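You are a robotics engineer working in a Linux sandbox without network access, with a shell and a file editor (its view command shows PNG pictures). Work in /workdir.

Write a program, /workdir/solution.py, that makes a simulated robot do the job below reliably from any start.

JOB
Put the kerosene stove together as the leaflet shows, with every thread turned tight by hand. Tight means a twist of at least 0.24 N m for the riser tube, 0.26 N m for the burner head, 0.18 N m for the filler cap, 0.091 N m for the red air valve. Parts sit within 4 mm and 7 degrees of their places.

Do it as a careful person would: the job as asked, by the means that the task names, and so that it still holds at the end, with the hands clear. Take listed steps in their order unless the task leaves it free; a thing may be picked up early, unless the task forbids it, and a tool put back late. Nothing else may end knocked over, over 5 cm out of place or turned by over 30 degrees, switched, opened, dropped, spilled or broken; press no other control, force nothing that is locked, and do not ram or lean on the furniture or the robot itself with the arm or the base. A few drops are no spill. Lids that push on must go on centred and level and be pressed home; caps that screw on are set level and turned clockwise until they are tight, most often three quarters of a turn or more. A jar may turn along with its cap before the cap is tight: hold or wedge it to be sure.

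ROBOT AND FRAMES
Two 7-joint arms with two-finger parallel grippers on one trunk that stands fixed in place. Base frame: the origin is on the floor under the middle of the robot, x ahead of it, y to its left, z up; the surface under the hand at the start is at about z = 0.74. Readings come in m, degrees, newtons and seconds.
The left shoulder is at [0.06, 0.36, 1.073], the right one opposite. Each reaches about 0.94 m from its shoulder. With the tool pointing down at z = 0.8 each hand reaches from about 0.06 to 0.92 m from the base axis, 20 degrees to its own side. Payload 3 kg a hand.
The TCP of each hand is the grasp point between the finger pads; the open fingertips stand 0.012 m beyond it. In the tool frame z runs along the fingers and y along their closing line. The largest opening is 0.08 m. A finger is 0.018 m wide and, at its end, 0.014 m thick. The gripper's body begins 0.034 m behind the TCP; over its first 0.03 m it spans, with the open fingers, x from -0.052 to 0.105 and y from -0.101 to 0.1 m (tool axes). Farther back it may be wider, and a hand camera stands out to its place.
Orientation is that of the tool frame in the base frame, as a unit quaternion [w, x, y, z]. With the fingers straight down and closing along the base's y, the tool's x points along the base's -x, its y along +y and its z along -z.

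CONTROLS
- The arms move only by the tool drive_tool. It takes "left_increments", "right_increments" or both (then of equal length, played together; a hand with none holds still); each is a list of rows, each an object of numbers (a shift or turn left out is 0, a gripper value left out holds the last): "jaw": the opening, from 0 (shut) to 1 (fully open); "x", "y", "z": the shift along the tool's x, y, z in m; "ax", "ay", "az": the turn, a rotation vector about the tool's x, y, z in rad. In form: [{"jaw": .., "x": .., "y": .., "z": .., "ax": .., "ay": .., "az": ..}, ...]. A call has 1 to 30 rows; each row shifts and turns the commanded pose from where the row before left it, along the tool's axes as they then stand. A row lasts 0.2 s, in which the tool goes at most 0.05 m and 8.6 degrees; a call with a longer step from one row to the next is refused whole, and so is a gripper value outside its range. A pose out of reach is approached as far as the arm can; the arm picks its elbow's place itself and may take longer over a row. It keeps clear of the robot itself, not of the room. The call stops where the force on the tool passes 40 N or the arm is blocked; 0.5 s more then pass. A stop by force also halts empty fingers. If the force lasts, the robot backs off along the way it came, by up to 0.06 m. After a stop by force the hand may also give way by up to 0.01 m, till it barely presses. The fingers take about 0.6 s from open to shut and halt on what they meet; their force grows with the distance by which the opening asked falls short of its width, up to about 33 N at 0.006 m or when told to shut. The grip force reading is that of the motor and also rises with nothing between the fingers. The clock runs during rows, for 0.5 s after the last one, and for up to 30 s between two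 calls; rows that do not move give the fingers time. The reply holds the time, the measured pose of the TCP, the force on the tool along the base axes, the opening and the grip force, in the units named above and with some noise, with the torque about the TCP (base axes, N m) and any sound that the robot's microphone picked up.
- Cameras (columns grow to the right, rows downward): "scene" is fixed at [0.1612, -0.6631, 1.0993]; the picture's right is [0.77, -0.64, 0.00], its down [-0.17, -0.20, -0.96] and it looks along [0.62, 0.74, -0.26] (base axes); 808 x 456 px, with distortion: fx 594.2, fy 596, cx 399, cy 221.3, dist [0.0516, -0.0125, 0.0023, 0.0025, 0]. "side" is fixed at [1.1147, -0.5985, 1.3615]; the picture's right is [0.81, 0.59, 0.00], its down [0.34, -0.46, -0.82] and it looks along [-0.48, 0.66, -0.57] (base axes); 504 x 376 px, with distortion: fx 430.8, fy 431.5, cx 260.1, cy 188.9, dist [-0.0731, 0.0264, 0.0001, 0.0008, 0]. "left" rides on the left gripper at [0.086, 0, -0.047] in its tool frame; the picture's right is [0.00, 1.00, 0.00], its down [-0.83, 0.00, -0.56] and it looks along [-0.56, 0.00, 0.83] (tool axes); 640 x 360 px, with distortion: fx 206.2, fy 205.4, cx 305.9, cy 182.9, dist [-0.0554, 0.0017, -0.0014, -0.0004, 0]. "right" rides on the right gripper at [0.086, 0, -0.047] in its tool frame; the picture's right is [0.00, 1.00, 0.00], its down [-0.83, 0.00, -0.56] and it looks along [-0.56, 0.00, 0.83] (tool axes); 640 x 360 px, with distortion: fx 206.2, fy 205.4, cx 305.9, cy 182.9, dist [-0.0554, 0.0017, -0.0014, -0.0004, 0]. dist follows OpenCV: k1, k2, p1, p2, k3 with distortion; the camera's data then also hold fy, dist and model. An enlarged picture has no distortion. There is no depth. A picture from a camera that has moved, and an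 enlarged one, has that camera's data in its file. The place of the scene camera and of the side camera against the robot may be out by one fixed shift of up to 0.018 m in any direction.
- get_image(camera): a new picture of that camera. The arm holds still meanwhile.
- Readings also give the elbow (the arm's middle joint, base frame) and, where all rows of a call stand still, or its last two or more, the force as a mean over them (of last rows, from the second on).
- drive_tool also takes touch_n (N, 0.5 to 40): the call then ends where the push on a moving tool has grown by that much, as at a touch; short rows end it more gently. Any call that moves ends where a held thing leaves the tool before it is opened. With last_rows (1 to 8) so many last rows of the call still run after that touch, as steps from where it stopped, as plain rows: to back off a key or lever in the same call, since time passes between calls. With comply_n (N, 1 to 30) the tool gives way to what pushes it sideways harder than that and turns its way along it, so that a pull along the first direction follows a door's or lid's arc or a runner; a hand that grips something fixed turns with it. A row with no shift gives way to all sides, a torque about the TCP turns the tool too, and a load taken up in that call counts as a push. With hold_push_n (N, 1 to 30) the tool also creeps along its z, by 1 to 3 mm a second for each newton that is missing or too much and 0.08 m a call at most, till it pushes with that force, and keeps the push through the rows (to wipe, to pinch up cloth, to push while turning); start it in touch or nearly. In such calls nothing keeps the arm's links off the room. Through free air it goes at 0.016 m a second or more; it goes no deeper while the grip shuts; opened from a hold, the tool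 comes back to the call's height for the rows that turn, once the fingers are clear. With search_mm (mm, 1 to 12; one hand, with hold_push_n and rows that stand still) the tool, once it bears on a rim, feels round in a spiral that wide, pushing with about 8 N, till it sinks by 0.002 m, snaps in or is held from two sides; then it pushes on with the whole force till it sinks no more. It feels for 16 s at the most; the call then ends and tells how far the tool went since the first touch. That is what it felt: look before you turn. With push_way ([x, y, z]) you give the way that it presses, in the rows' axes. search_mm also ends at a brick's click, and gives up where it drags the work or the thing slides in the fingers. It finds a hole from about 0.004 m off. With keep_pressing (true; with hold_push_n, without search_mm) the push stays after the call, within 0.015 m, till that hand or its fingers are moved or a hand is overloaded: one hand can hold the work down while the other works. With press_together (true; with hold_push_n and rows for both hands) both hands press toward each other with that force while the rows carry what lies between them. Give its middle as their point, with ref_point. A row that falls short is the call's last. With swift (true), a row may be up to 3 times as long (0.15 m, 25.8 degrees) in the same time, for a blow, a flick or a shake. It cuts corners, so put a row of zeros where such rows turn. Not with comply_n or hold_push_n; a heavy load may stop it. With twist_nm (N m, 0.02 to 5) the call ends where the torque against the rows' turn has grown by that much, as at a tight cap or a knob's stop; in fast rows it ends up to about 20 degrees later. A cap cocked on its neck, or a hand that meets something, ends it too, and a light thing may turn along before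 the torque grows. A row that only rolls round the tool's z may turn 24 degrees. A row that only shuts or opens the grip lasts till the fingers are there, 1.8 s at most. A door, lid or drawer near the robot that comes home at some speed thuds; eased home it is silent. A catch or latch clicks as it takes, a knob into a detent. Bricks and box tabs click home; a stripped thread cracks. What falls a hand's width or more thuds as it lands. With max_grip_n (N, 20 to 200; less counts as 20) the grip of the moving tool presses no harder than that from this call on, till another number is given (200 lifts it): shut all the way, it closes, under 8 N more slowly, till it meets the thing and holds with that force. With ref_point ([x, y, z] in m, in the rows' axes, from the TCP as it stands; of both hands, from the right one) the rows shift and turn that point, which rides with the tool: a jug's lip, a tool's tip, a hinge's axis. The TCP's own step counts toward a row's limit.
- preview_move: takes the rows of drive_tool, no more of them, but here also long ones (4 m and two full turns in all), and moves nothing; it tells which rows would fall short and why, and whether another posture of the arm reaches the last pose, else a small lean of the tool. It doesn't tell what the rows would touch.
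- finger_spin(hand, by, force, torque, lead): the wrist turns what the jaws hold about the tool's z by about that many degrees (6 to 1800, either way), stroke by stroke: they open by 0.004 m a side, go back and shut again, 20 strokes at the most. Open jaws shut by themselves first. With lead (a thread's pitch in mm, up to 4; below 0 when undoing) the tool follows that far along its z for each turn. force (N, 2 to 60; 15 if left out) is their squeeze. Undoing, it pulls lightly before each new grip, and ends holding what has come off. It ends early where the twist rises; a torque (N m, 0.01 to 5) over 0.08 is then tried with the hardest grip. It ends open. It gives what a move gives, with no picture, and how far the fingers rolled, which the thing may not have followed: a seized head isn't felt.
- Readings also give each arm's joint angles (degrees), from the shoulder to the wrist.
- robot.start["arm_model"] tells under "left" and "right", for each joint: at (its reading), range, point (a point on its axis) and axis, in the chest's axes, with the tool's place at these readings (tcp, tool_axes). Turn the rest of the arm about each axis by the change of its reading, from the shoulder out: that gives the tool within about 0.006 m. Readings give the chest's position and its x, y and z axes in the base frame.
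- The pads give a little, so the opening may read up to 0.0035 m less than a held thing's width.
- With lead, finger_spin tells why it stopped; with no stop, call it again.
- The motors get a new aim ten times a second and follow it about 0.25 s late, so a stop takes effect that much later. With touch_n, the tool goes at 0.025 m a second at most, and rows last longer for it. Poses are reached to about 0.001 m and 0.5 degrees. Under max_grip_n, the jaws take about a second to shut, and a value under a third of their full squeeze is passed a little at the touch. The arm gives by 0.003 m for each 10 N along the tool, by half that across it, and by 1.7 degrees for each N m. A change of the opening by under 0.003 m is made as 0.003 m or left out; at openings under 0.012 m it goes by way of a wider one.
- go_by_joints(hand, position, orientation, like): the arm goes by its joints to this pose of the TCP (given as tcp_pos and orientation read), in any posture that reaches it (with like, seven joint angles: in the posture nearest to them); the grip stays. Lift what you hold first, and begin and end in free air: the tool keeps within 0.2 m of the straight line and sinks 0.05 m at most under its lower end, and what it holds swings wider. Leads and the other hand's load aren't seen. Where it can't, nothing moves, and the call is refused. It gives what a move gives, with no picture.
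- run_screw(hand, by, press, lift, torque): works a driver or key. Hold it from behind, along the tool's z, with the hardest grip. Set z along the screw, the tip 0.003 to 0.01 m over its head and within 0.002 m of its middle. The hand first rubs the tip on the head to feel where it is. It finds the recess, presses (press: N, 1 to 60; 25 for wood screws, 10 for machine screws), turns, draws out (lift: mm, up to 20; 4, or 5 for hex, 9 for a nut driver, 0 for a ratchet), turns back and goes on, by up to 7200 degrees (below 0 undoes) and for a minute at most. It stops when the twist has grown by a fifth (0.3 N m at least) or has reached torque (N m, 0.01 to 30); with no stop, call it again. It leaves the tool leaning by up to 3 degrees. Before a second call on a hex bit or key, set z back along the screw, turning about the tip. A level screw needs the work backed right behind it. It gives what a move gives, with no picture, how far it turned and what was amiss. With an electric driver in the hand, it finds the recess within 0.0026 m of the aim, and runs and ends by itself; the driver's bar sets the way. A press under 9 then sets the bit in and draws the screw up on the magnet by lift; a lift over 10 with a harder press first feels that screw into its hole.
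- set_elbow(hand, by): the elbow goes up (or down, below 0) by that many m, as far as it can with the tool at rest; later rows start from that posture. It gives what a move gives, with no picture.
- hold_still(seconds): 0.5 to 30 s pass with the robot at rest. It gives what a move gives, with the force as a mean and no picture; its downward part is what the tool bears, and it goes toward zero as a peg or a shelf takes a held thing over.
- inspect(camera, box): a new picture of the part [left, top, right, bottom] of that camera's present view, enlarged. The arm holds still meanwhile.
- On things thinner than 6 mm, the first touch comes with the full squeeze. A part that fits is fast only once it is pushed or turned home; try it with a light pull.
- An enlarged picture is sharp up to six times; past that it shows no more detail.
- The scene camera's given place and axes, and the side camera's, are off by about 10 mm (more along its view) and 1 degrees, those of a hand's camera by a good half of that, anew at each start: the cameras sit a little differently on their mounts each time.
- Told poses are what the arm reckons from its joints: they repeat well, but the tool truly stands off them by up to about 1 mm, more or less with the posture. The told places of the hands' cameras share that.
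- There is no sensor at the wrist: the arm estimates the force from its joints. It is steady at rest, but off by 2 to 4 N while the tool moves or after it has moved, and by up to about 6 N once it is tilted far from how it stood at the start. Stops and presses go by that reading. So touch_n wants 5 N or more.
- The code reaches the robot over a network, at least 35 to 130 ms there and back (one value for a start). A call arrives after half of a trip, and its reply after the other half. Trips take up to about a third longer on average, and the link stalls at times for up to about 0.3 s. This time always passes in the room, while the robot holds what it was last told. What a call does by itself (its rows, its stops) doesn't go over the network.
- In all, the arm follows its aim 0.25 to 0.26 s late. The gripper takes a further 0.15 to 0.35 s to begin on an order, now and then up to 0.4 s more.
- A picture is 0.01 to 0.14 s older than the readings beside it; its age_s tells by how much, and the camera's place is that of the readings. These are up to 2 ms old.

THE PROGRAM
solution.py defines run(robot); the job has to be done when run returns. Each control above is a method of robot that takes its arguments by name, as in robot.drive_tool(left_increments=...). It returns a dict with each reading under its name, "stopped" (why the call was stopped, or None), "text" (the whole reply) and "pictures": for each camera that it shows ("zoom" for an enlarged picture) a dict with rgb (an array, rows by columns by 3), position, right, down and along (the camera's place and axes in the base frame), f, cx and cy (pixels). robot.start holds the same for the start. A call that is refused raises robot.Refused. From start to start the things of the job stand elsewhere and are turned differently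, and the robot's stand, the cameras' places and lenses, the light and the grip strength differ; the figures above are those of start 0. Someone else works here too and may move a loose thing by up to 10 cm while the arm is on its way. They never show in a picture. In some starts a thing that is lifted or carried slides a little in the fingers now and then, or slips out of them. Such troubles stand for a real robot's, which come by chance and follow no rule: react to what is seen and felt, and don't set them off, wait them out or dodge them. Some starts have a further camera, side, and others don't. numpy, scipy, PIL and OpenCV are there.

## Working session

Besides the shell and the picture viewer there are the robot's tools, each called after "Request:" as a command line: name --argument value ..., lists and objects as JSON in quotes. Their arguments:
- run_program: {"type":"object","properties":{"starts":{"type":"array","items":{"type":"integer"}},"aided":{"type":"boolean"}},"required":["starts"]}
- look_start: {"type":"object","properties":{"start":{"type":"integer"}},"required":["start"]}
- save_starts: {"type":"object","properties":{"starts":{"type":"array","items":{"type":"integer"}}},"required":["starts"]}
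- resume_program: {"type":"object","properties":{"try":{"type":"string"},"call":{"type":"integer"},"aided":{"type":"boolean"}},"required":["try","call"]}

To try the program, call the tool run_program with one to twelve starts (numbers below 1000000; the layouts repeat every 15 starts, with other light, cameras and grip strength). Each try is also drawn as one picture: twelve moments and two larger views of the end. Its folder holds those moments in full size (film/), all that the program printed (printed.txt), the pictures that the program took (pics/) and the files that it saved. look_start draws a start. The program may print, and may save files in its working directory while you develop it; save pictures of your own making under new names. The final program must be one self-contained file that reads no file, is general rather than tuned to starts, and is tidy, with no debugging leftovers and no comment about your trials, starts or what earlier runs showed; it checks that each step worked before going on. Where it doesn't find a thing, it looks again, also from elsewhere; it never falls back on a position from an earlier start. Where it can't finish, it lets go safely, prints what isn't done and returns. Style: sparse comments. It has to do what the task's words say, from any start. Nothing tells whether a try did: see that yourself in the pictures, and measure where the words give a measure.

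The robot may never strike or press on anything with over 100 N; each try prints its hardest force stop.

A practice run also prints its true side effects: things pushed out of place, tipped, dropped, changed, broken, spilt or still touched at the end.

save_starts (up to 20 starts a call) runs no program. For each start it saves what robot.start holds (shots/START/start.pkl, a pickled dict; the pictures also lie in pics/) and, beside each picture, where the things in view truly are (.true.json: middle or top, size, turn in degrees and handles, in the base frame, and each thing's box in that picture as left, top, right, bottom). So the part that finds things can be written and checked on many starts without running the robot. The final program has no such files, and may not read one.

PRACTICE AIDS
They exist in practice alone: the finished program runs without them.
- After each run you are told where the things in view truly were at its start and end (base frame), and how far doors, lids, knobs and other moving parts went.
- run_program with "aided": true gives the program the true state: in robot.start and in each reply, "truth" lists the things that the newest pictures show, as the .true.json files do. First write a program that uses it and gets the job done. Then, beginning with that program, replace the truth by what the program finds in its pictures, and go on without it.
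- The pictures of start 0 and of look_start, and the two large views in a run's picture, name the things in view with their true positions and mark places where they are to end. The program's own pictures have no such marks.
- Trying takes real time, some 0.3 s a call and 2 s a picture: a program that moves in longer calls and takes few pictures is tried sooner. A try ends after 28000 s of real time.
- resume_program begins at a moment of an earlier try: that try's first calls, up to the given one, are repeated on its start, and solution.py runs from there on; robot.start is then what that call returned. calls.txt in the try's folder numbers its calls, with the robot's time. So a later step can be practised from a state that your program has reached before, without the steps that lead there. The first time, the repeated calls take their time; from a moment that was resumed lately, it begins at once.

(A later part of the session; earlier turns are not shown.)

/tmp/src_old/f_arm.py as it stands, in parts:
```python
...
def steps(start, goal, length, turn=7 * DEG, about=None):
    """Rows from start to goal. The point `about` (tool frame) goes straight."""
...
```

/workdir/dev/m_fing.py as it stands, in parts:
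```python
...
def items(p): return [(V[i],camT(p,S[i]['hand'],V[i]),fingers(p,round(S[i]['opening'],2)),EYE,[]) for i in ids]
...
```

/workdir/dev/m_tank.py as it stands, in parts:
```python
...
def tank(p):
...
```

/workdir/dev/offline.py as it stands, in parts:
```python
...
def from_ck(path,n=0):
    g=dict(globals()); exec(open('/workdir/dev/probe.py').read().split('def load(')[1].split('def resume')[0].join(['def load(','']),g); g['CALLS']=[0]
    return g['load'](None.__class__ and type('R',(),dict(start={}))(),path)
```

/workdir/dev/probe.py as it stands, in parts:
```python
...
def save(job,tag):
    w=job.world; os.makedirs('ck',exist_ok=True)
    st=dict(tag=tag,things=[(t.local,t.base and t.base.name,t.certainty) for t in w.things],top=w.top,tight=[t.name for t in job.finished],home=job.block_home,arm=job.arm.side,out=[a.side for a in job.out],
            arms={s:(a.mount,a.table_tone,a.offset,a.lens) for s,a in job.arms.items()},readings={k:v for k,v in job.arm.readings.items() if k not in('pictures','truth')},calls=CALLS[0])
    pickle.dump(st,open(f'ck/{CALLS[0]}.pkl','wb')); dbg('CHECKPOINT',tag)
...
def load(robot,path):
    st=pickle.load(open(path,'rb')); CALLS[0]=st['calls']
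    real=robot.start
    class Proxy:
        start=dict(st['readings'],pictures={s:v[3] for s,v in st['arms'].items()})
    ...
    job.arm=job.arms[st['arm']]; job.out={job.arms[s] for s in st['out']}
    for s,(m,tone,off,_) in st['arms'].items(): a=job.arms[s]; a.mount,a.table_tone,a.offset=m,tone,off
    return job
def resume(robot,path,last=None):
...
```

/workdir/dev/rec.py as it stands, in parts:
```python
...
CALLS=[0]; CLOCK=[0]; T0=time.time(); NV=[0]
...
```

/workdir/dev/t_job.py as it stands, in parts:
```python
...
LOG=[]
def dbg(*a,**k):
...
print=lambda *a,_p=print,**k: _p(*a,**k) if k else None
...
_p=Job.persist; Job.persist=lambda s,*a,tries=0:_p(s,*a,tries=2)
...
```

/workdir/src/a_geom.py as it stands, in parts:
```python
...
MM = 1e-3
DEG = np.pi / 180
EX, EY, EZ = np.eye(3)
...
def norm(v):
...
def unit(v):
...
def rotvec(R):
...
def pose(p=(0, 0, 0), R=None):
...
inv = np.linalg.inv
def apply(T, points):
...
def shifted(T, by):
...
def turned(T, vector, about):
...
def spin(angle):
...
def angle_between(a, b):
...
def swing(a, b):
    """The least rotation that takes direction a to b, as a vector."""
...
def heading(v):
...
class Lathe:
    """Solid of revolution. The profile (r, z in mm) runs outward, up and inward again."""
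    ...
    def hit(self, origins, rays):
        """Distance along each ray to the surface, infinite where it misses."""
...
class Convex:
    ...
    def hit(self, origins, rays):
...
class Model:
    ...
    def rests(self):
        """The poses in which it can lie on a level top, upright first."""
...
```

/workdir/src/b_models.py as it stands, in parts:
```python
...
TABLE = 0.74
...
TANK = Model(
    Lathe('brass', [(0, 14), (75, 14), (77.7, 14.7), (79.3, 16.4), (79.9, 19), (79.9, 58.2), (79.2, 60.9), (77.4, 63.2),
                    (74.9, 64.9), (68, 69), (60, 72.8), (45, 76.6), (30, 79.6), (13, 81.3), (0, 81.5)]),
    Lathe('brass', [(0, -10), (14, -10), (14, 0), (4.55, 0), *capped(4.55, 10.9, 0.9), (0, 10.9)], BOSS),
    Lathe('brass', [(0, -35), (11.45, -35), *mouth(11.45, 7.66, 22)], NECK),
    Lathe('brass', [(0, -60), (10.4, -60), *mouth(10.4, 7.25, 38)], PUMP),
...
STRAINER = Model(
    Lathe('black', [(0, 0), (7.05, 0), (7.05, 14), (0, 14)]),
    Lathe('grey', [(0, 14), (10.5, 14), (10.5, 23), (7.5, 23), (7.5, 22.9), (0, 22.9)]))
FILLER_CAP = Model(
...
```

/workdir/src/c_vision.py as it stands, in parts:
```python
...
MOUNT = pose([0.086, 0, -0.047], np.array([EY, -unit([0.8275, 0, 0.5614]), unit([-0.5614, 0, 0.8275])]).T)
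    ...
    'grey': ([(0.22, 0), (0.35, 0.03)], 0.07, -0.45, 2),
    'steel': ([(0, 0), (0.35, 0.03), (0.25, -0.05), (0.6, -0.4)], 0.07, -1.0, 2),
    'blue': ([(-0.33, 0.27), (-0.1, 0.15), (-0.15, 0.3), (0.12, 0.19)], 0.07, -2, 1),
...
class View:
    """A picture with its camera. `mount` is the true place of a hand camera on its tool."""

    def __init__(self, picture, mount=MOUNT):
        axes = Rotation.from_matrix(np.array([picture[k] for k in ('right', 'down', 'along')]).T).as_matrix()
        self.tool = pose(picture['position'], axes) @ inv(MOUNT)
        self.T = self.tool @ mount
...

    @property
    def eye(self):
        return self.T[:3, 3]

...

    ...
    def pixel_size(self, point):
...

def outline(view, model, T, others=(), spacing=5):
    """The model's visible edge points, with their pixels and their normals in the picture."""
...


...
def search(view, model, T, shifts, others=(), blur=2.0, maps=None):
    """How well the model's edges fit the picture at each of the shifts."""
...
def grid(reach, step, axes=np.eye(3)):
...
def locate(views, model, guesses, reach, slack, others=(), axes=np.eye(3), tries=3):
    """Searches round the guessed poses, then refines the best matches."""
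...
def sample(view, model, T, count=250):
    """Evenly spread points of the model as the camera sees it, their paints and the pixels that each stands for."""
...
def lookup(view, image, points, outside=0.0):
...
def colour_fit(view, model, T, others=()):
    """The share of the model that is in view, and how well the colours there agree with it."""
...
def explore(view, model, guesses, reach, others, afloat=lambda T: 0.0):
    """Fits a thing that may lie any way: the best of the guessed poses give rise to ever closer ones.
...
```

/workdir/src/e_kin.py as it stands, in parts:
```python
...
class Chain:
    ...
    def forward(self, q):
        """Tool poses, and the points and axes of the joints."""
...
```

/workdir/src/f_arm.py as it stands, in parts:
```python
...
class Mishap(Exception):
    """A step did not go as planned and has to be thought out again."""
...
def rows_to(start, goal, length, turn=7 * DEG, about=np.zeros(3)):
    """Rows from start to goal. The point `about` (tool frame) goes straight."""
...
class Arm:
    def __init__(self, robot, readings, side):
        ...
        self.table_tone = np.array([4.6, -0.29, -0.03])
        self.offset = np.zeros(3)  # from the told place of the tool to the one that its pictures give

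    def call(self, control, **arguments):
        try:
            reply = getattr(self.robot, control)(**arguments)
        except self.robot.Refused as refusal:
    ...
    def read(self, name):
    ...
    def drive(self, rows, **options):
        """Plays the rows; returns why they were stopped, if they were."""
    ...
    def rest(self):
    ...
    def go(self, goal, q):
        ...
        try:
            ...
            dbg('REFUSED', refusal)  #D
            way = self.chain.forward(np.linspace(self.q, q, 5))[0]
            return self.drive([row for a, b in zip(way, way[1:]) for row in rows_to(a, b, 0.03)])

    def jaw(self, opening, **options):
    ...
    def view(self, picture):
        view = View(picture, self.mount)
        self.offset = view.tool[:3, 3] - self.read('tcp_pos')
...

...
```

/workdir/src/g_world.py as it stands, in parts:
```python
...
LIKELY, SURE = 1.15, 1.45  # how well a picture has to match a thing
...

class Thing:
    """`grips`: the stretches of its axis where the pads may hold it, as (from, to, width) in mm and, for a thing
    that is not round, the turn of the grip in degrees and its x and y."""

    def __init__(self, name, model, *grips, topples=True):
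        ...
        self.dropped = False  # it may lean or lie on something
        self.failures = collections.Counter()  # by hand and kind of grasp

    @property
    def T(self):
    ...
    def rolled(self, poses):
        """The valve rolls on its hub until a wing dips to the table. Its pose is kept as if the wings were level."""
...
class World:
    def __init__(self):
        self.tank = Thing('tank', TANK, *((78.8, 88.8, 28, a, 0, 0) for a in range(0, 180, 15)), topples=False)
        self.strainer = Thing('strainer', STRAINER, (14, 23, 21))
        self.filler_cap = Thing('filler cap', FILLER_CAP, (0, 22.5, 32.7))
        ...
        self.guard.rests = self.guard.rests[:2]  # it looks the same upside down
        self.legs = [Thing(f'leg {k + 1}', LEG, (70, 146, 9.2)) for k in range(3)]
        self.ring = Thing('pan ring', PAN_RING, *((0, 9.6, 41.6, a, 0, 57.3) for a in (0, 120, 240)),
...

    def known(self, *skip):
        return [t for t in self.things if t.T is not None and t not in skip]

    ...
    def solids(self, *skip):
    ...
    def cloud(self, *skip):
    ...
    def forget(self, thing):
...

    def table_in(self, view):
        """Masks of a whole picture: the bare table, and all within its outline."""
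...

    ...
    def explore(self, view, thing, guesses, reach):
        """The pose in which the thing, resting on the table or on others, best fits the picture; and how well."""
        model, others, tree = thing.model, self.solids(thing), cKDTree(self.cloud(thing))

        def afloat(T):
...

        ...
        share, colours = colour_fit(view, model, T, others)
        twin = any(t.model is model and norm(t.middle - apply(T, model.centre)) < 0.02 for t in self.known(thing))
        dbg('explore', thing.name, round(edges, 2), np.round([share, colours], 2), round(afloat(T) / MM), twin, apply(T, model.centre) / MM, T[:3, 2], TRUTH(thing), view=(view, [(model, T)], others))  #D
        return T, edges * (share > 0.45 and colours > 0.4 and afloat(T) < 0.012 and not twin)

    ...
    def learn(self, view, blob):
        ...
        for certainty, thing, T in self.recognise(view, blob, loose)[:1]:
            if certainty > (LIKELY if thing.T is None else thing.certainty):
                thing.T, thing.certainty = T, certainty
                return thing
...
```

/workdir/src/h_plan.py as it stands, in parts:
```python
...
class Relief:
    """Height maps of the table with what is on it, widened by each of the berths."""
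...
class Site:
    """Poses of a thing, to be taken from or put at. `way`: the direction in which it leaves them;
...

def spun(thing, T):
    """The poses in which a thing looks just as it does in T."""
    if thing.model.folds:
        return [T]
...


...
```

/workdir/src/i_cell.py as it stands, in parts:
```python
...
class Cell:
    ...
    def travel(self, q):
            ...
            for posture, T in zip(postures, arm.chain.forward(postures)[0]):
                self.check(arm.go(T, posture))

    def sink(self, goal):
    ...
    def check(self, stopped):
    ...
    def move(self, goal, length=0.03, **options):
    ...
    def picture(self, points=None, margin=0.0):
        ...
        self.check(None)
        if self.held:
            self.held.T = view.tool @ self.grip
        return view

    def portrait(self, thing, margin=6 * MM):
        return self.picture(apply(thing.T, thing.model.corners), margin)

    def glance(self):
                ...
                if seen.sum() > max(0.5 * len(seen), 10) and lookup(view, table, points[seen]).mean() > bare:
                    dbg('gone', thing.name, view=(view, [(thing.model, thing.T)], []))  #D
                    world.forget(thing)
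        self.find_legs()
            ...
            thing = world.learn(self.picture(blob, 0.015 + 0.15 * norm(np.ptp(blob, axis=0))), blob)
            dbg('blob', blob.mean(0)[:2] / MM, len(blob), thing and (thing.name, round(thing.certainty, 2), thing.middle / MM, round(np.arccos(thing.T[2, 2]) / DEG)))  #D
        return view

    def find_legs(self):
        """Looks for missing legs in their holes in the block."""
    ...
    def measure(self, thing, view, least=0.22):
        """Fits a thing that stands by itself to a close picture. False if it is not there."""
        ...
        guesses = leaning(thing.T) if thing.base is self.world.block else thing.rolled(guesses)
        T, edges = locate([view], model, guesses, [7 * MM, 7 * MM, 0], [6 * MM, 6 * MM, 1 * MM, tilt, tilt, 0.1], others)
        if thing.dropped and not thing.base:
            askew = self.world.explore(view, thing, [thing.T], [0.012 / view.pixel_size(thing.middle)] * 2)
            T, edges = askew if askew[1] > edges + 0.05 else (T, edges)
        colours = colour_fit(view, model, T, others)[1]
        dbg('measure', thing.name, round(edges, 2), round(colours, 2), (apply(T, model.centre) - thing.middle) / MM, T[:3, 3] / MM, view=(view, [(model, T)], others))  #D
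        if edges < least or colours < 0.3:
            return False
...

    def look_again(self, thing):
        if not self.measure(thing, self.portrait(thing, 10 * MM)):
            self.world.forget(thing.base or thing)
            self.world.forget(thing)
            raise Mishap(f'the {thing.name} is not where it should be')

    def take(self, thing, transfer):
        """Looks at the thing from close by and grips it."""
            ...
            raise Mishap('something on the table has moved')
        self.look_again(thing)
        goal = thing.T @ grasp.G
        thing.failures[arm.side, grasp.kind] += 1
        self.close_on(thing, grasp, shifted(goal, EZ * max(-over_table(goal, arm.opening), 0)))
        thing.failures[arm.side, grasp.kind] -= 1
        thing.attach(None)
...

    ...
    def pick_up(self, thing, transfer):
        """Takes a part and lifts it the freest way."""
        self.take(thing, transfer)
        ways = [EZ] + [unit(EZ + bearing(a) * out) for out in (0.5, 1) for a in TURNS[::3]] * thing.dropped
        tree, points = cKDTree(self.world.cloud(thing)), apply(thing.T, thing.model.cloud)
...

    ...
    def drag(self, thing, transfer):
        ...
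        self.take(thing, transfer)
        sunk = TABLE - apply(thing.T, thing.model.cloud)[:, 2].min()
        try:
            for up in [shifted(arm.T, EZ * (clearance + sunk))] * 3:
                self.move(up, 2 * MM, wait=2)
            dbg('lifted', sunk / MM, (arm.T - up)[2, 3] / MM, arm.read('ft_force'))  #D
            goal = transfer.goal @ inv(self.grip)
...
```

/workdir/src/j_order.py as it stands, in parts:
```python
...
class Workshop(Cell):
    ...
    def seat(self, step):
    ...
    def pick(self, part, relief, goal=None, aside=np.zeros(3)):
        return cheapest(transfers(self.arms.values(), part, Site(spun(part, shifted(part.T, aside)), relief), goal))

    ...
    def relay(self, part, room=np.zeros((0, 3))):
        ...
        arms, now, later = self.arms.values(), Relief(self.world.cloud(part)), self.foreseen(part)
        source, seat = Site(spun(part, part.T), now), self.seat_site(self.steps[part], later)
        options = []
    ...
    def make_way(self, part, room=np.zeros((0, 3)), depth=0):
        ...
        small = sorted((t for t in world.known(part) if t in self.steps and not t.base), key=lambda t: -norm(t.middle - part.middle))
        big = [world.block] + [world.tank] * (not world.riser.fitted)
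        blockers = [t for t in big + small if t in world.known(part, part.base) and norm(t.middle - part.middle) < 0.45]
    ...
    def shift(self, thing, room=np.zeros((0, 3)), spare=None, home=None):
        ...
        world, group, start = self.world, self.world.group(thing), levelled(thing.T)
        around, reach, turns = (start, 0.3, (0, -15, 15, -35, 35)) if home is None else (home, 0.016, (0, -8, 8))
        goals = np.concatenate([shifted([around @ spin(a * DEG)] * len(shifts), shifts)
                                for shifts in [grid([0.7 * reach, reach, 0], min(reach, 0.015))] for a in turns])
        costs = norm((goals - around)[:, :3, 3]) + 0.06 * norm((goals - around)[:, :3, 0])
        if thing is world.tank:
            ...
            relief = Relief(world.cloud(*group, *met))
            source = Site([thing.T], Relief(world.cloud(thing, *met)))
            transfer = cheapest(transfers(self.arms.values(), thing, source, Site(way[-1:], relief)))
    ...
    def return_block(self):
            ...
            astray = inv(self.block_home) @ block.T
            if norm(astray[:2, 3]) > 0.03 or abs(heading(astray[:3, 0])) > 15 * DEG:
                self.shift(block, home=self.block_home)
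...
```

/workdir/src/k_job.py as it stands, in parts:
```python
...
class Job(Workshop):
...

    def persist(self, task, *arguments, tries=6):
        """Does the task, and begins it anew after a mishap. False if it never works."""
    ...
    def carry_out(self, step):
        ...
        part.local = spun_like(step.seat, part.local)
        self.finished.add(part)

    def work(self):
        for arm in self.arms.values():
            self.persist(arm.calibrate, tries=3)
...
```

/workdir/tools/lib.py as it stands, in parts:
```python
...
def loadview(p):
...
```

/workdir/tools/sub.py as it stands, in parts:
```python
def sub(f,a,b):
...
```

```bash
cd /workdir; f(){ grep -A$3 "CHAOS $2" runs/031_start$1/log.txt | sed -E 's/ [0-9]+s\/[0-9]+//' | grep -v "None $\|STOP\|slipped" | cut -c1-150; echo; }; f 84 "leg 2" 14 ; f 80 "leg 3" 12; f 80 "leg 2" 70 | grep -v explore | head -22;  f 86 "leg 1" 30 | head -16; ls runs/031_start79/pics | sort -n | awk -F_ '$1>1310 && $1<1385' | grep png | tr '\n' ' '
```

```text
#1238 CHAOS leg 2 [787.63 1.47 925.59] tank [629.88 132.61] 
#1249 measure leg 2 0.06 0.91 [-10.04 -9.53 -1.4 ] [807.69 -47.94 747.3 ] [v136]
#1250 blob [674.32 14.22] 374 ('leg 2', 1.47, ([689.77, 11.89, 745.46]), 89) 
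#1250 MISHAP the leg 2 cannot be reached 
#1255 measure leg 2 0.06 0.92 [-10.99 -8.77 -1.42] [807.47 -48.46 747.19] [v137]
#1256 blob [673.61 14.36] 369 ('leg 2', 1.46, ([689.79, 11.96, 745.24]), 88) 
#1256 MISHAP the leg 2 cannot be reached 
#1261 measure leg 2 0.06 0.91 [-10.65 -9.28 -1.45] [807.65 -48.15 747.26] [v138]
#1262 blob [674.85 14.16] 372 ('leg 2', 1.46, ([689.75, 11.98, 745.29]), 89) 
#1262 MISHAP the leg 2 cannot be reached 
#1262 GAVE UP leg 2 [(586, 54, 868, 0), (689, 15, 746, 89), (801, -94, 828, 0)] 
#1262 CHECKPOINT return_block 
#1267 measure leg 2 0.06 0.9 [-14.48 -8.99 -1.46] [804.53 -49.25 747.16] [v139]

#2729 CHAOS leg 3 [748.84 -153.8 923.33] tank [692.74 42.5 ] 
#2740 blob [783.98 -82. ] 331 ('leg 3', 1.43, ([789.84, -73.14, 744.38]), 88) 
#2740 MISHAP the leg 3 cannot be reached 
#2745 blob [784.73 -79.95] 324 ('leg 3', 1.42, ([789.76, -73.34, 744.88]), 88) 
#2745 MISHAP the leg 3 cannot be reached 
#2750 blob [783.78 -82.12] 325 ('leg 3', 1.43, ([789.83, -73.51, 744.47]), 88) 
#2750 MISHAP the leg 3 cannot be reached 
#2750 GAVE UP leg 3 [(768, 83, 868, 0), (684, 503, 746, 89), (787, -74, 746, 89)] 
#2750 CHECKPOINT return_block 
#2755 blob [783.86 -81.79] 323 ('leg 3', 1.33, ([784.08, -85.95, 744.15]), 89) 

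#2477 CHAOS leg 2 [694.85 -11.98 1047.41] tank [690.54 42.17] 
#2493 measure leg 2 0.06 0.91 [-11.41 -7.93 -1.16] [800.56 -282.7 747.31] [v228]
#2494 blob [739.5 -107.41] 397 ('leg 2', 1.55, ([744.4 , -110.16, 745.72]), 88) 
#2494 take leg 2 right 8.69 pitch -110 [10.01 0. 113.91] lean 22 21 goal [738.23 -174.04 744.6 ] 89 
#2501 measure leg 2 0.34 0.91 [-1.02 -1.32 -1.11] [785.75 -180.51 744.03] [v230]
#2503 at grasp [0.1 0.37 -0.65] [0.9 -0.5 1.8] 
#2505 gripped 8.8 9.2 27.0 [0.7 -1.1 1. ] 
#2514 in hand leg 2 0.44 0.42 [-3.15 -0.17 8.8 ] [-0.03 3.98 0.09] [v231]
#2516 set down -1.1 [0.3 -1.6 1. ] 
#2521 measure leg 2 0.36 0.91 [0.47 -1.89 -0.84] [738.83 -177.11 744.07] [v233]
#2521 take leg 2 left 2.62 pitch 40 [-10.66 0. 127.95] lean 49 40 goal [615.7 89.32 787.06] 0 
#2534 measure leg 2 0.39 0.96 [-0.31 -1.03 -5.71] [738.11 -176.61 738.32] [v235]
#2536 at grasp [-0.62 -0.59 0.39] [3.2 -3.6 1.5] 
#2541 gripped 8.0 9.2 26.9 [1.7 -3.6 2.4] 
#2557 blob [664.07 -228.67] 360 ('leg 2', 1.31, ([666.53, -225.08, 747.44]), 89) 
#2557 take leg 2 left 1.92 pitch 40 [-9.06 0. 139.95] lean 49 40 goal [615.7 89.32 787.06] 0 
#2568 measure leg 2 0.37 0.92 [3.06 -8.73 -8.71] [747.28 -210.9 738.22] [v237]
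#2570 at grasp [-0.5 -0.22 -0.53] [1. -2.5 2.1] 
#2575 gripped 8.4 9.2 27.0 [2.8 -1.8 -0.3] 
#2585 in hand leg 2 0.33 0.52 [-32.85 -0.71 5.84] [0.08 -14.23 -0.06] [v238]
#2590 in hand leg 2 0.52 0.52 [-1.68 -0.11 6.72] [0.04 -1.21 -0.02] [v239]
#2594 tank 0.49 [-2.5 -3.31 -2.95] [-0.1 0.07 0.57] [688.03 38.86 736.98] [v240]
#1332 CHAOS leg 1 [813.11 -228.18 927.34] tank [713.46 -51.82] 
#1348 measure leg 1 0.05 0.91 [-12.06 -12.32 -1.4 ] [825.41 -264.61 748.27] [v129]
#1356 measure leg 1 0.21 0.73 [-4.35 -10.44 -0.89] [828.37 -261.66 748.43] [v130]
#1358 blob [745.25 -270.24] 429 ('leg 1', 1.37, ([749.66, -259.11, 746.25]), 89) 
#1358 make way leg 1 ['block'] 
#1358 shift block [834.25 -362.79] [864.25 -437.79] -35 [] 
#1358 take block right 0.97 pitch 10 [60.56 -0. 19.65] lean 10 10 goal [864.25 -437.79 740. ] 0 
#1367 measure block 0.72 0.83 [-0.05 -0.31 0.25] [834.22 -363.1 741.55] [v131]
#1370 at grasp [-0.1 1.01 0.51] [0.1 -0.5 1.3] 
#1373 gripped 60.0 60.0 39.5 [0.3 0.5 0.9] 
#1376 lifted -1.4709063647726506 0.3709063647726607 [-4.5 1. 5. ] 
#1377 dragged [-0.54 -0.24 1.28] [-2.8 2.4 4.9] 
#1383 measure block 0.7 0.83 [0.82 0.38 1.53] [865.05 -438.54 741.53] [v132]
#1383 take leg 1 right 2.45 pitch 40 [-10.66 0. 127.95] lean 49 40 goal [753.53 -130.16 788.72] 0 
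#1395 explore leg 1 0.53 [1. 0.95] 3 False [747.11 -260.36 765.04] [-0.25 -0.94 0.23] [(747, -257, 746, 89), (894, -389, 828, 0), (872, -432, 828, 3)]
#1395 measure leg 1 0.51 0.94 [-3.32 -0.75 0.16] [767.91 -181.81 744.31] [v134]
1313_left.png 1314_zoom.png 1338_left.png 1339_zoom.png 1340_zoom.png 1344_left.png 1345_zoom.png 1350_left.png 1351_zoom.png 1356_left.png 1357_zoom.png 1358_zoom.png 1359_zoom.png 1364_left.png 1365_zoom.png 1369_left.png 1370_zoom.png 1374_left.png 1375_zoom.png 1376_zoom.png 
```

```bash
cd /workdir; cat > /tmp/s.py <<'E'
exec(open('/workdir/tools/lib.py').read())
import re
def tones(p,flip=False):
    v,d=loadview(p); T=d['things'][0]
    if flip:
        G=[shifted(pose([*T[:2,3],TABLE])@STRAINER.rests[k],0*EZ) for k in range(len(STRAINER.rests)) if STRAINER.rests[k][2,2]<-.9]
        T,e=locate([v],STRAINER,G,[.014,.014,0],[.005,.005,.001,.01,.01,.1]); print('flipped',round(e,2),end=' ')
    P,paints,_=sample(v,STRAINER,T,600)
    for k in set(paints):
        t=np.array([lookup(v,v.tones[...,i],P[paints==k]) for i in range(3)]).T-v.table_tone
        print(k,np.percentile(t,[10,50,90],axis=0).T.round(2).tolist(),end='  ')
    print()
print([np.round([np.arccos(T[2,2])/DEG,T[2,3]/MM]) for T in STRAINER.rests])
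tones('runs/031_start82/v/22.pkl',1); tones('runs/031_start85/v/8.pkl',1)
for s in (87,88,89,90,91):
    n=re.search(r'measure strainer.*\[v(\d+)\]',open(f'runs/032_start{s}/log.txt').read())[1]; tones(f'runs/032_start{s}/v/{n}.pkl')
E
python3 /tmp/s.py
```

```text
[array([0., 0.]), array([76.,  7.]), array([90., 10.]), array([180.,  23.])]
flipped 0.53 grey [[-0.19, -0.04, 0.36], [0.29, 0.34, 0.35], [-0.08, -0.04, -0.02]]  black [[-0.39, -0.17, 0.19], [0.3, 0.33, 0.36], [-0.06, -0.02, -0.0]]  
flipped 0.5 grey [[-0.43, -0.24, 0.1], [0.23, 0.3, 0.32], [-0.09, -0.05, -0.03]]  black [[-0.58, -0.32, -0.07], [0.25, 0.28, 0.34], [-0.08, -0.03, 0.0]]  
grey [[-0.87, -0.23, 0.15], [0.31, 0.34, 0.36], [-0.07, -0.06, -0.03]]  black [[-0.97, -0.82, -0.5], [0.12, 0.26, 0.31], [-0.09, -0.07, -0.04]]  
grey [[-0.59, -0.11, 0.46], [0.22, 0.3, 0.31], [-0.05, -0.02, -0.0]]  black [[-0.87, -0.78, -0.56], [0.08, 0.14, 0.19], [-0.07, -0.04, -0.02]]  
grey [[-0.42, -0.35, 0.35], [0.27, 0.3, 0.33], [-0.05, -0.02, 0.01]]  black [[-1.03, -0.9, -0.68], [0.13, 0.21, 0.3], [-0.06, -0.04, -0.02]]  
grey [[-0.75, -0.2, 0.3], [0.28, 0.32, 0.34], [-0.08, -0.02, 0.03]]  black [[-0.99, -0.81, -0.52], [0.07, 0.24, 0.29], [-0.07, -0.05, -0.03]]  
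grey [[-0.79, -0.19, 0.49], [0.28, 0.32, 0.34], [-0.1, -0.04, -0.01]]  black [[-1.13, -0.9, -0.6], [0.09, 0.23, 0.26], [-0.13, -0.09, -0.04]]  
```

```bash
cd /workdir; sed -n 1,284p src/a_geom.py | awk 'NR<30 || NR>95'; cat tools/sub.py
```

```text
"""Assembles the kerosene stove in the order of its leaflet.

Every part has a 3-D model. The hand cameras are calibrated on the fingers, parts are found by
colour and measured by fitting their models to the edges in enlarged pictures. Grasps and paths
are chosen with a model of the arms and of the things on the table.
"""
import collections
import contextlib
import functools
import itertools

import cv2
import numpy as np
from scipy.spatial import ConvexHull, cKDTree
from scipy.spatial.transform import Rotation

MM = 1e-3
DEG = np.pi / 180
EX, EY, EZ = np.eye(3)
EYE = np.eye(4)


# ---------------------------------------------------------------- poses

def norm(v):
    return np.linalg.norm(v, axis=-1)


def unit(v):
    if norm(axis) < 1e-9:
        axis = np.cross(a, [0.36, 0.48, 0.8])
    return unit(axis) * angle_between(a, b)


def heading(v):
    return np.arctan2(v[1], v[0])


def bearing(angle):
    return np.array([np.cos(angle), np.sin(angle), 0.0])


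def wrap(angle, period=2 * np.pi):
    return (angle + period / 2) % period - period / 2


# ---------------------------------------------------------------- shapes

class Lathe:
    """Solid of revolution. The profile (r, z in mm) runs outward, up and inward again."""

    def __init__(self, paint, profile, T=EYE):
        self.paint, self.T = paint, T
        self.a = np.array(profile, float) * MM
        self.b = np.roll(self.a, -1, 0)
        step = self.b - self.a
        self.length = norm(step)
        self.n = unit(step[:, ::-1] * [1, -1])
        self.real = self.a[:, 0] + self.b[:, 0] > 0
        z = self.a[:, 1]
        self.centre = apply(T, EZ * (z.min() + z.max()) / 2)
        self.radius = np.hypot(self.a[:, 0].max(), np.ptp(z) / 2)
        self.corners = apply(T, np.concatenate([revolve(self.a, np.full(len(z), k * np.pi / 2)) for k in range(4)]))

    def moved(self, T):
        return Lathe(self.paint, self.a / MM, T @ self.T)

    def edges(self, eye, step):
        """Points, tangents and outward directions of the creases and outlines that face the eye."""
        eye = apply(inv(self.T), eye)
        count = np.where(self.a[:, 0] > 0, np.clip(self.a[:, 0] * 2 * np.pi / step, 12, 160), 0).astype(int)
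        i = np.repeat(np.arange(len(count)), count)
        phi = np.concatenate([np.arange(n) * 2 * np.pi / max(n, 1) for n in count])
        points, before, after = (revolve(v, phi) for v in (self.a[i], self.n[i - 1], self.n[i]))
        front = [((eye - points) * n).sum(1) > 0 for n in (before, after)]
        sharp = (before * after).sum(1) < np.cos(24 * DEG)
        keep = (front[0] != front[1]) | (front[0] & sharp)
        rims = points, revolve(np.array([[1.0, 0.0]]), phi + np.pi / 2), unit(before + after), keep

        j = np.flatnonzero(self.real & (np.abs(self.n[:, 0]) > 0.05))
        count = np.clip(np.round(self.length[j] / step), 1, 60).astype(int)
        along = np.concatenate([(np.arange(n) + 0.5) / n for n in count])[:, None]
        j = np.repeat(j, count)
        a, n, d = self.a[j], self.n[j], (self.b - self.a)[j]
        cos = (n[:, 0] * a[:, 0] - n[:, 1] * (eye[2] - a[:, 1])) / (n[:, 0] * max(norm(eye[:2]), 1e-9))
        sides = []
        for sign in (-1, 1):
            phi = heading(eye) + sign * np.arccos(np.clip(cos, -1, 1))
            sides.append((revolve(a + along * d, phi), unit(revolve(d, phi)), revolve(n, phi), np.abs(cos) < 1))
        points, tangents, outward, keep = map(np.concatenate, zip(rims, *sides))
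        R = self.T[:3, :3]
        return apply(self.T, points), tangents @ R.T, outward @ R.T, keep

    def hit(self, origins, rays):
        """Distance along each ray to the surface, infinite where it misses."""
        o, d = apply(inv(self.T), origins), rays @ self.T[:3, :3]
        a, span = self.a[self.real], (self.b - self.a)[self.real]
        dz = np.where(np.abs(span[:, 1]) < 2e-6, 2e-6, span[:, 1])
        slope, z = span[:, 0] / dz, o[:, 2:] - a[:, 1]
        r, dr = a[:, 0] + slope * z, slope * d[:, 2:]
        A = (d[:, :2] ** 2).sum(1)[:, None] - dr ** 2
        B = (o[:, :2] * d[:, :2]).sum(1)[:, None] - r * dr
        C = (o[:, :2] ** 2).sum(1)[:, None] - r ** 2
        best = np.full(len(o), np.inf)
        with np.errstate(all='ignore'):
            root = np.sqrt(B * B - A * C)
            for t in ((-B - root) / A, (-B + root) / A):
                part = (z + t * d[:, 2:]) / dz
                best = np.minimum(best, np.where((t > 0) & (part >= 0) & (part <= 1), t, np.inf).min(1))
        return best

    def cloud(self, step):
        out = []
        for a, b, length in zip(self.a[self.real], self.b[self.real], self.length[self.real]):
            for p in np.linspace(a, b, int(length / step) + 1, endpoint=False):
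                out.append(revolve(p[None], np.linspace(0, 2 * np.pi, int(p[0] * 2 * np.pi / step) + 4)[:-1]))
        return apply(self.T, np.concatenate(out))


def revolve(rz, phi):
    return np.stack([rz[:, 0] * np.cos(phi), rz[:, 0] * np.sin(phi), rz[:, 1] + 0 * phi], 1)


class Convex:
    """Convex solid round some corners (mm)."""

    def __init__(self, paint, corners, T=EYE):
        self.paint = paint
        self.corners = apply(T, np.array(corners, float) * MM)
        self.hull = ConvexHull(self.corners)
        self.planes = self.hull.equations
        self.creases = sorted((*sorted(np.delete(self.hull.simplices[i], k)), i, j)
                              for i, row in enumerate(self.hull.neighbors) for k, j in enumerate(row)
                              if i < j and self.planes[i, :3] @ self.planes[j, :3] < 0.99)
        self.centre = self.corners.mean(0)
        self.radius = norm(self.corners - self.centre).max()

    def moved(self, T):
        return Convex(self.paint, self.corners / MM, T)

    def edges(self, eye, step):
        p, q, i, j = np.array(self.creases).T
        count = np.clip(np.round(norm(self.corners[q] - self.corners[p]) / step), 1, 60).astype(int)
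        along = np.concatenate([(np.arange(n) + 0.5) / n for n in count])[:, None]
        p, q, i, j = (np.repeat(v, count) for v in (p, q, i, j))
        d = self.corners[q] - self.corners[p]
        front = self.planes[:, :3] @ eye + self.planes[:, 3] > 0
        return self.corners[p] + along * d, unit(d), unit(self.planes[i, :3] + self.planes[j, :3]), front[i] | front[j]

    def hit(self, origins, rays):
        rate, height = rays @ self.planes[:, :3].T, origins @ self.planes[:, :3].T + self.planes[:, 3]
        t = -height / np.where(np.abs(rate) < 1e-12, 1e-12, rate)
        enter, leave = np.where(rate < 0, t, -np.inf).max(1), np.where(rate >= 0, t, np.inf).min(1)
        return np.where((enter < leave) & (leave > 0), np.maximum(enter, 0), np.inf)

    def cloud(self, step):
        out = []
        for triangle in self.corners[self.hull.simplices]:
            n = int(norm(triangle - np.roll(triangle, 1, 0)).max() / step) + 1
            out.append(np.array([(i, j, n - i - j) for i in range(n + 1) for j in range(n + 1 - i)]) / n @ triangle)
        return thin(np.concatenate(out), step * 0.7)


def block(paint, xs, ys, zs, T=EYE):
    return Convex(paint, list(itertools.product(xs, ys, zs)), T)


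def thin(points, step):
    return points[np.unique(np.round(points / step).astype(int), axis=0, return_index=True)[1]]


class Model:
    """A rigid thing. Its origin is the middle of its foot and its z is its axis. `folds` is 0 for a round thing."""

    def __init__(self, *solids, folds=0):
        self.solids, self.folds = solids, folds
        self.corners = np.concatenate([s.corners for s in solids])
        self.low, self.high = self.corners.min(0), self.corners.max(0)
        self.centre = (self.low + self.high) / 2 * ([1, 1, 1] if folds == 1 else EZ)
        self.radius = norm(self.corners - self.centre).max()

    def edges(self, eye, step):
        return map(np.concatenate, zip(*(s.edges(eye, step) for s in self.solids)))

    def hit(self, origins, rays):
        """For each ray the distance to the model and the number of the solid that it meets."""
        origins = np.broadcast_to(origins, rays.shape)
        distance, which = np.full(len(rays), np.inf), np.full(len(rays), -1)
        some = np.flatnonzero(norm(np.cross(self.centre - origins, rays)) < 1.1 * self.radius)
        for k, solid in enumerate(self.solids if len(some) else ()):
            near = some[norm(np.cross(solid.centre - origins[some], rays[some])) < solid.radius]
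            if len(near):
                t = solid.hit(origins[near], rays[near])
                closer = t < distance[near]
                distance[near[closer]], which[near[closer]] = t[closer], k
        return distance, which

    def cloud(self):
        step = float(np.clip(self.radius / 20, 2.5 * MM, 9 * MM))
        return thin(np.concatenate([s.cloud(step) for s in self.solids]), 0.7 * step)

    def tipping(self):
        """The tilt at which it topples from its foot."""
        return np.arctan2(norm(self.corners[self.corners[:, 2] < 0.1 * MM, :2]).max(), self.cloud[:, 2].mean())

    def rests(self):
        """The poses in which it can lie on a level top, upright first."""
        out = [EYE]
        for side in [EYE, spin(np.pi / 2)][:1 + (self.folds == 2)]:
            hull, weight = ConvexHull(apply(side, self.corners)[:, 1:]), self.cloud.mean(0)[1:]
            for ends, (ny, nz, offset) in zip(hull.points[hull.simplices], hull.equations):
                along = (ends - weight) @ [nz, -ny]
                if ny < 1e-6 and nz > -0.9 and np.ptp(along) > 0.3 * self.radius and along.min() < 2 * MM and along.max() > -2 * MM:
                    out.append(pose(-offset * EZ, rot(EX * np.arccos(np.clip(-nz, -1, 1)))) @ side)
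        return out
def sub(f,a,b):
    f='/workdir/src/'+f; s=open(f).read(); assert s.count(a)==1,(f,s.count(a),a); open(f,'w').write(s.replace(a,b))
```

```bash
cd /workdir; cat > /tmp/e.py <<'E'
exec(open('tools/sub.py').read())
# told mount
sub('c_vision.py','''`mount` is the true place of a hand camera on its tool."""

    def __init__(self, picture, mount=MOUNT):''','''`mount` is the true place of a hand camera on its tool, `told` the one that is given."""

    def __init__(self, picture, mount=MOUNT, told=MOUNT):''')
sub('c_vision.py',"axes) @ inv(MOUNT)","axes) @ inv(told)")
sub('f_arm.py','''pictures give

''','''pictures give
        told = inv(self.T) @ View(self.lens).T
        self.told = told if norm(apply(told - MOUNT, [0 * EZ, 0.1 * EZ])).max() > 2.3 * MM else MOUNT

''')
sub('f_arm.py',"view = View(picture, self.mount)","view = View(picture, self.mount, self.told)")
# strainer
sub('c_vision.py',"""    'steel':""","""    'gauze': ([(0.2, -0.04), (0.35, -0.03)], 0.07, -1.0, 1),
    'steel':""")
sub('b_models.py',"Lathe('black', [(0, 0), (7.05","Lathe('gauze', [(0, 0), (7.05")
sub('b_models.py',"Lathe('grey', [(0, 14)","Lathe('gauze', [(0, 14)")
# gentle carrying
sub('f_arm.py','''            way = self.chain.forward(np.linspace(self.q, q, 5))[0]
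            return self.drive([row for a, b in zip(way, way[1:]) for row in rows_to(a, b, 0.03)])
''','''            return self.trace(q)

    def trace(self, q):
        """Takes the tool along the way that the joints would take to q, at an even pace."""
        way = self.chain.forward(np.linspace(self.q, q, 9))[0]
        count = max(8 * norm(np.diff(way[:, :3, 3], axis=0)).max() / 0.03,
                    8 * norm(rotvec(way[1:, :3, :3] @ way[:-1, :3, :3].transpose(0, 2, 1))).max() / (7 * DEG))
        way = self.chain.forward(np.linspace(self.q, q, int(count) + 2))[0]
        return self.drive([row for a, b in zip(way, way[1:]) for row in rows_to(a, b, 0.04, 8 * DEG)])
''')
sub('i_cell.py','''                self.check(arm.go(T, posture))
''','''                if self.held:
                    self.check(arm.trace(posture))
                    dbg('traced', (arm.q - posture) / DEG, (arm.T - T)[:3, 3] / MM)  #D
                if not self.held or np.abs(arm.q - posture).max() > 3 * DEG or norm((arm.T - T)[:3, 3]) > 4 * MM:
                    self.check(arm.go(T, posture))
''')
# leg straightened before the pull
sub('i_cell.py','''        self.take(thing, transfer)
        ways = [EZ]''','''        in_block = thing.base is self.world.block
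        self.take(thing, transfer)
        if in_block:  # a leaning leg would jam and take the block along
            self.move(turned(self.arm.T, swing(thing.T[:3, 2], EZ), apply(thing.T, 0.01 * EZ)), 5 * MM)
        ways = [EZ]''')
# look-alikes, refuted places
sub('g_world.py','''        self.failures = collections.Counter()  # by hand and kind of grasp
''','''        self.failures = collections.Counter()  # by hand and kind of grasp
        self.mirages = []  # places where it seemed to be and was not
''')
sub('g_world.py','''    @property
    def middle(self):''','''    def lookalikes(self):
        """Poses on the table for which the present one may have been mistaken."""
        axis, radius = self.T[:3, 2], self.model.radius
        if abs(axis[2]) > 0.9:
            return [pose([*self.middle[:2], TABLE]) @ rest for rest in self.rests if rest[2, 2] * axis[2] < -0.9]
        slides = grid([0.7 * radius, 0, 0], 0.012)[:, :1] * axis * [1, 1, 0]
        return self.rolled([shifted(turned(self.T, EZ * a, self.middle), slide) for a in (0, np.pi) for slide in slides])

    @property
    def sunk(self):
        return TABLE - apply(self.T, self.model.cloud)[:, 2].min()

    @property
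    def middle(self):''')
sub('g_world.py','''            if certainty > (LIKELY if thing.T is None else thing.certainty):
''','''            mirage = any(norm(apply(T, thing.model.centre) - place) < 0.025 for place in thing.mirages)
            if certainty > max(LIKELY if thing.T is None else thing.certainty, SURE * mirage):
''')
sub('g_world.py','''    def table_in(self, view):''','''    def refute(self, thing):
        """Forgets a thing that is not where it seemed to be."""
        thing.mirages.append(thing.middle)
        self.forget(thing)

    def table_in(self, view):''')
sub('i_cell.py','''view=(view, [(thing.model, thing.T)], []))  #D
                    world.forget(thing)''','''view=(view, [(thing.model, thing.T)], []))  #D
                    world.refute(thing)''')
sub('i_cell.py','''            self.world.forget(thing.base or thing)
            self.world.forget(thing)
''','''            base = thing.base
            self.world.refute(thing)
            self.world.forget(base or thing)
''')
sub('i_cell.py','''        T, edges = locate([view], model, guesses, [7 * MM, 7 * MM, 0], [6 * MM, 6 * MM, 1 * MM, tilt, tilt, 0.1], others)
        if thing.dropped and not thing.base:
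            askew = self.world.explore(view, thing, [thing.T], [0.012 / view.pixel_size(thing.middle)] * 2)
            T, edges = askew if askew[1] > edges + 0.05 else (T, edges)
        colours = colour_fit(view, model, T, others)[1]
''','''        slack = [6 * MM, 6 * MM, 1 * MM, tilt, tilt, 0.1]
        T, edges = locate([view], model, guesses, [7 * MM, 7 * MM, 0], slack, others)
        if thing.dropped and not thing.base:
            rivals = [self.world.explore(view, thing, [thing.T], [0.012 / view.pixel_size(thing.middle)] * 2)]
            if thing.lookalikes():
                rivals.append(locate([view], model, thing.lookalikes(), [0.012, 0.012, 0], slack, others))
            dbg('rivals', round(edges, 2), [round(e, 2) for _, e in rivals])  #D
            T, edges = max((T, edges), *((other, e - 0.05) for other, e in rivals), key=lambda f: f[1])
        colours = colour_fit(view, model, T, others)[1]
''')
sub('i_cell.py',"if edges < least or colours < 0.3:","if edges < least or colours < (0.3 if edges < 0.55 else 0.15):")
sub('i_cell.py','''        if not self.measure(thing, self.portrait(thing, 10 * MM)):''','''        if not self.measure(thing, self.portrait(thing, 10 * MM + 0.4 * thing.model.radius * thing.dropped)):''')
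sub('i_cell.py','''        self.look_again(thing)
        goal = thing.T @ grasp.G
''','''        self.look_again(thing)
        if norm(thing.middle - before[thing]) > 0.02 or angle_between(thing.T[:3, 2], transfer.source[:3, 2]) > 20 * DEG:
            raise Mishap(f'the {thing.name} lies otherwise than it seemed to')
        goal = thing.T @ grasp.G
''')
sub('i_cell.py','''np.arccos(thing.T[2, 2]) / DEG)))  #D
''','''np.arccos(thing.T[2, 2]) / DEG)))  #D
            if thing in world.legs:  # the blob may be only a piece of it
                self.measure(thing, self.portrait(thing, 0.06))
''')
sub('i_cell.py',"sunk = TABLE - apply(thing.T, thing.model.cloud)[:, 2].min()\n        try:\n            for up in [shifted(arm.T, EZ * (clearance + sunk))] * 3:","try:\n            for up in [shifted(arm.T, EZ * (clearance + thing.sunk))] * 3:")
sub('i_cell.py',"dbg('lifted', sunk / MM, ","dbg('lifted', ")
# parts are planned for no lower than the table
sub('h_plan.py','''def spun(thing, T):
    """The poses in which a thing looks just as it does in T."""
''','''def spun(thing, aside=np.zeros(3)):
    """The poses in which a thing looks just as it does."""
    T = shifted(thing.T, aside + EZ * max(thing.sunk, 0))
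''')
sub('j_order.py',"Site(spun(part, shifted(part.T, aside)), relief)","Site(spun(part, aside), relief)")
sub('j_order.py',"Site(spun(part, part.T), now)","Site(spun(part), now)")
# legs may be held all along
sub('g_world.py',"LEG, (70, 146, 9.2))","LEG, (70, 146, 9.2), (50, 105, 9.2), (15, 55, 9.2))")
# phantoms
sub('g_world.py',"cKDTree(self.cloud(thing))\n","cKDTree(self.cloud(thing, self.leaflet))\n")
sub('g_world.py','''        twin = any(t.model is model and norm(t.middle - apply(T, model.centre)) < 0.02 for t in self.known(thing))
''','''        twin = any(t.model is model and norm(t.middle - apply(T, model.centre)) < 0.02 for t in self.known(thing))
        twin = twin or within(apply(T, model.cloud), others).mean() > 0.2
''')
sub('c_vision.py','''def outline(view, model, T, others=(), spacing=5):''','''def within(points, things):
    """Which of the points have one and the same solid over and under them."""
    out = np.zeros(len(points), bool)
    for model, T in things:
        local, up = apply(inv(T), points), np.tile(unit(T[2, :3] + 0.02), (len(points), 1))
        for solid in model.solids:
            out |= np.isfinite(solid.hit(local, up) + solid.hit(local, -up))
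    return out


def outline(view, model, T, others=(), spacing=5):''')
# the tank is moved by what is screwed tight on it
sub('g_world.py','''        self.tank = Thing('tank', TANK, *((78.8, 88.8, 28, a, 0, 0) for a in range(0, 180, 15)), topples=False)
''','''        self.tank = Thing('tank', TANK, *all_round(78.8, 88.8, 28), topples=False)
        self.handle = None  # the part, screwed tight, by which the tank is held once its boss is covered
''')
sub('g_world.py','''class Thing:
''','''def all_round(low, high, width):
    return tuple((low, high, width, a, 0, 0) for a in range(0, 180, 15))


class Thing:
''')
sub('g_world.py','''    def known(self, *skip):''','''    def hold_tank_by(self, part):
        (low, high, width), z = part.grips[0], part.local[2, 3] / MM
        self.handle, self.tank.grips = part, all_round(z + low, z + high, width)

    def known(self, *skip):''')
sub('j_order.py',"big = [world.block] + [world.tank] * (not world.riser.fitted)","big = [world.block] + [world.tank] * (not world.guard.fitted and (world.handle is world.burner or not world.cup.fitted))")
sub('j_order.py','''        around, reach, turns = (start, 0.3, (0, -15, 15, -35, 35)) if home is None else (home, 0.016, (0, -8, 8))
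''','''        around, reach, turns = (start, 0.3, (0, -15, 15, -35, 35)) if home is None else (home, 0.016, (0, -8, 8))
        handle = world.handle if thing is world.tank else None
        turns = turns[:1] if handle else turns  # a turn might undo its thread
''')
sub('j_order.py',"Relief(world.cloud(thing, *met)))","Relief(world.cloud(thing, handle, *met)))")
sub('k_job.py','''        self.finished.add(part)
''','''        self.finished.add(part)
        if part in (self.world.riser, self.world.burner):
            self.world.hold_tank_by(part)
''')
sub('k_job.py',"def persist(self, task, *arguments, tries=6):","def persist(self, task, *arguments, tries=9):")
sub('j_order.py',"> 0.03 or abs(heading(astray[:3, 0])) > 15 * DEG","> 0.035 or abs(heading(astray[:3, 0])) > 20 * DEG")
E
python3 /tmp/e.py && python3 - <<'E'
s=open('/workdir/dev/probe.py').read()
s=s.replace("calls=CALLS[0])","calls=CALLS[0],told={s:a.told for s,a in job.arms.items()},dropped=[t.dropped for t in w.things])")
s=s.replace("a.mount,a.table_tone,a.offset=m,tone,off\n","a.mount,a.table_tone,a.offset=m,tone,off; a.told=st.get('told',{}).get(s,MOUNT)\n    for t,d in zip(w.things,st.get('dropped',[])): t.dropped=d\n    for t in (w.riser,w.burner):\n        if t in job.finished: w.hold_tank_by(t)\n")
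open('/workdir/dev/probe.py','w').write(s)
E
cat > dev/t_drop.py <<'E'
# offline: drops the part of a step somewhere on the table and sees whether the planner copes
__name__='x'; exec(open('/workdir/dev/t_job.py').read())
def cks(run):
    out={}
    for p in sorted(glob.glob(f'/workdir/runs/032_start{run}/ck/*.pkl'),key=lambda p:int(p.split('/')[-1][:-4])):
        tag=pickle.load(open(p,'rb'))['tag']
        if tag.startswith('carry_out'): out[tag[10:]]=p
    return out
def case(seed):
    rng=np.random.default_rng(seed); run=87+seed%12; C=cks(run); name=list(C)[(seed//12*5+seed)%len(C)]
    job=from_ck(C[name]); w=job.world; step=next(s for s in job.steps.values() if s.part.name==name); part=step.part
    if part.T is None: return None
    a,b=part.middle,job.seat(step)[:3,3]; part.base=None; tree=cKDTree(w.cloud(part))
    rests=[r for r in part.rests if part is not w.ring or r[2,2]>.9]
    for k in range(500):
        p=(a+(b-a)*rng.uniform(0.2,1)+rng.normal(0,.06,3))*[1,1,0]; R=spin(rng.uniform(0,6.28))@rests[rng.integers(len(rests))]
        T=shifted(R,p-apply(R,part.model.centre)*[1,1,0]+EZ*TABLE); P=apply(T,part.model.cloud)
        if tree.query(P)[0].min()>3*MM and not within(P,w.solids(part)).any() and p[0]>.56 and P[:,0].max()<w.leaflet.T[0,3]-.02: break
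    part.T=T; part.dropped=True
    return job,step,f'{seed} r{run} {name} at {(p[:2]/MM).round()} tilt {np.arccos(np.clip(T[2,2],-1,1))/DEG:.0f} tank {norm(p[:2]-w.tank.T[:2,3])/MM:.0f}'
if len(sys.argv)>1 and sys.argv[0].endswith('t_drop.py'):
  for seed in map(int,sys.argv[1:]):
    c=case(seed)
    if c:
        job,step,text=c; LOG.clear(); t0=time.time(); Job.tighten=lambda *a:None
        ok=_p(job,job.carry_out,step,tries=1) and _p(job,job.return_block,tries=1)
        print('ok  ' if ok else 'FAIL',text,f'{time.time()-t0:.0f}s','; '.join(LOG),flush=True)
E
TMO=560 tools/par.sh dev/t_drop.py $(seq 0 167) > /tmp/drop.txt; grep -c "^ok" /tmp/drop.txt; grep -v "^ok" /tmp/drop.txt | cut -c1-230
```

```text
146
FAIL 0 r87 strainer at [ 751. -191.] tilt 180 tank 101 43s make way strainer [tank]; shift tank [654, -159] [669, -54] 0 []; relay strainer r21.2 to [ 0.75 -0.21] tilt 180; relay strainer r21.2 to [ 0.75 -0.21] tilt 180; relay str
FAIL 6 r93 burner head at [935. -85.] tilt 180 tank 304 1s MISHAP the burner head cannot be reached
FAIL 20 r95 leg 2 at [811. -63.] tilt 89 tank 139 1s MISHAP the leg 2 cannot be reached
FAIL 74 r89 burner head at [699. 229.] tilt 137 tank 122 0s MISHAP the burner head cannot be reached
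FAIL 82 r97 strainer at [821. 170.] tilt 180 tank 138 48s relay strainer l21.6 to [0.78 0.28] tilt 180; relay strainer l21.2 to [0.78 0.28] tilt 180; relay strainer l21.2 to [0.78 0.28] tilt 180; relay strainer l21.2 to [0.78 0.28
FAIL 96 r87 leg 1 at [ 715. -187.] tilt 89 tank 65 1s MISHAP the leg 1 cannot be reached
FAIL 116 r95 inner flame cap at [ 695. -159.] tilt 90 tank 113 1s make way inner flame cap [tank]; MISHAP the tank cannot be moved aside
FAIL 136 r91 wind guard at [792. -32.] tilt 90 tank 119 1s make way wind guard [tank]; MISHAP the tank cannot be moved aside
FAIL 140 r95 pan ring at [826. -11.] tilt 0 tank 157 1s MISHAP the pan ring cannot be reached
FAIL 154 r97 riser tube at [658. 178.] tilt 90 tank 97 1s make way riser tube [tank]; MISHAP the tank cannot be moved aside
FAIL 156 r87 leg 2 at [ 746. -270.] tilt 89 tank 143 0s MISHAP the leg 2 cannot be reached
FAIL 11 r98 leg 2 at [811. -57.] tilt 89 tank 101 3s MISHAP the leg 2 cannot be reached
FAIL 19 r94 leg 1 at [798. -45.] tilt 89 tank 172 1s MISHAP the leg 1 cannot be reached
FAIL 21 r96 leg 3 at [831. -35.] tilt 89 tank 152 1s MISHAP the leg 3 cannot be reached
FAIL 37 r88 leg 1 at [ 790. -106.] tilt 89 tank 125 0s MISHAP the leg 1 cannot be reached
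FAIL 47 r98 burner head at [856. -38.] tilt 0 tank 137 0s MISHAP the burner head cannot be reached
FAIL 61 r88 air valve at [716.  43.] tilt 90 tank 40 1s make way air valve [tank]; MISHAP the tank cannot be moved aside
FAIL 87 r90 leg 1 at [755.  34.] tilt 89 tank 95 1s MISHAP the leg 1 cannot be reached
FAIL 93 r96 air valve at [697. 121.] tilt 90 tank 88 1s make way air valve [tank]; MISHAP the tank cannot be moved aside
FAIL 97 r88 leg 2 at [779. -38.] tilt 89 tank 65 0s MISHAP the leg 2 cannot be reached
FAIL 119 r98 leg 1 at [603. -33.] tilt 89 tank 122 1s MISHAP the leg 1 cannot be reached
FAIL 141 r96 strainer at [823.  95.] tilt 180 tank 142 0s MISHAP the strainer cannot be reached
```

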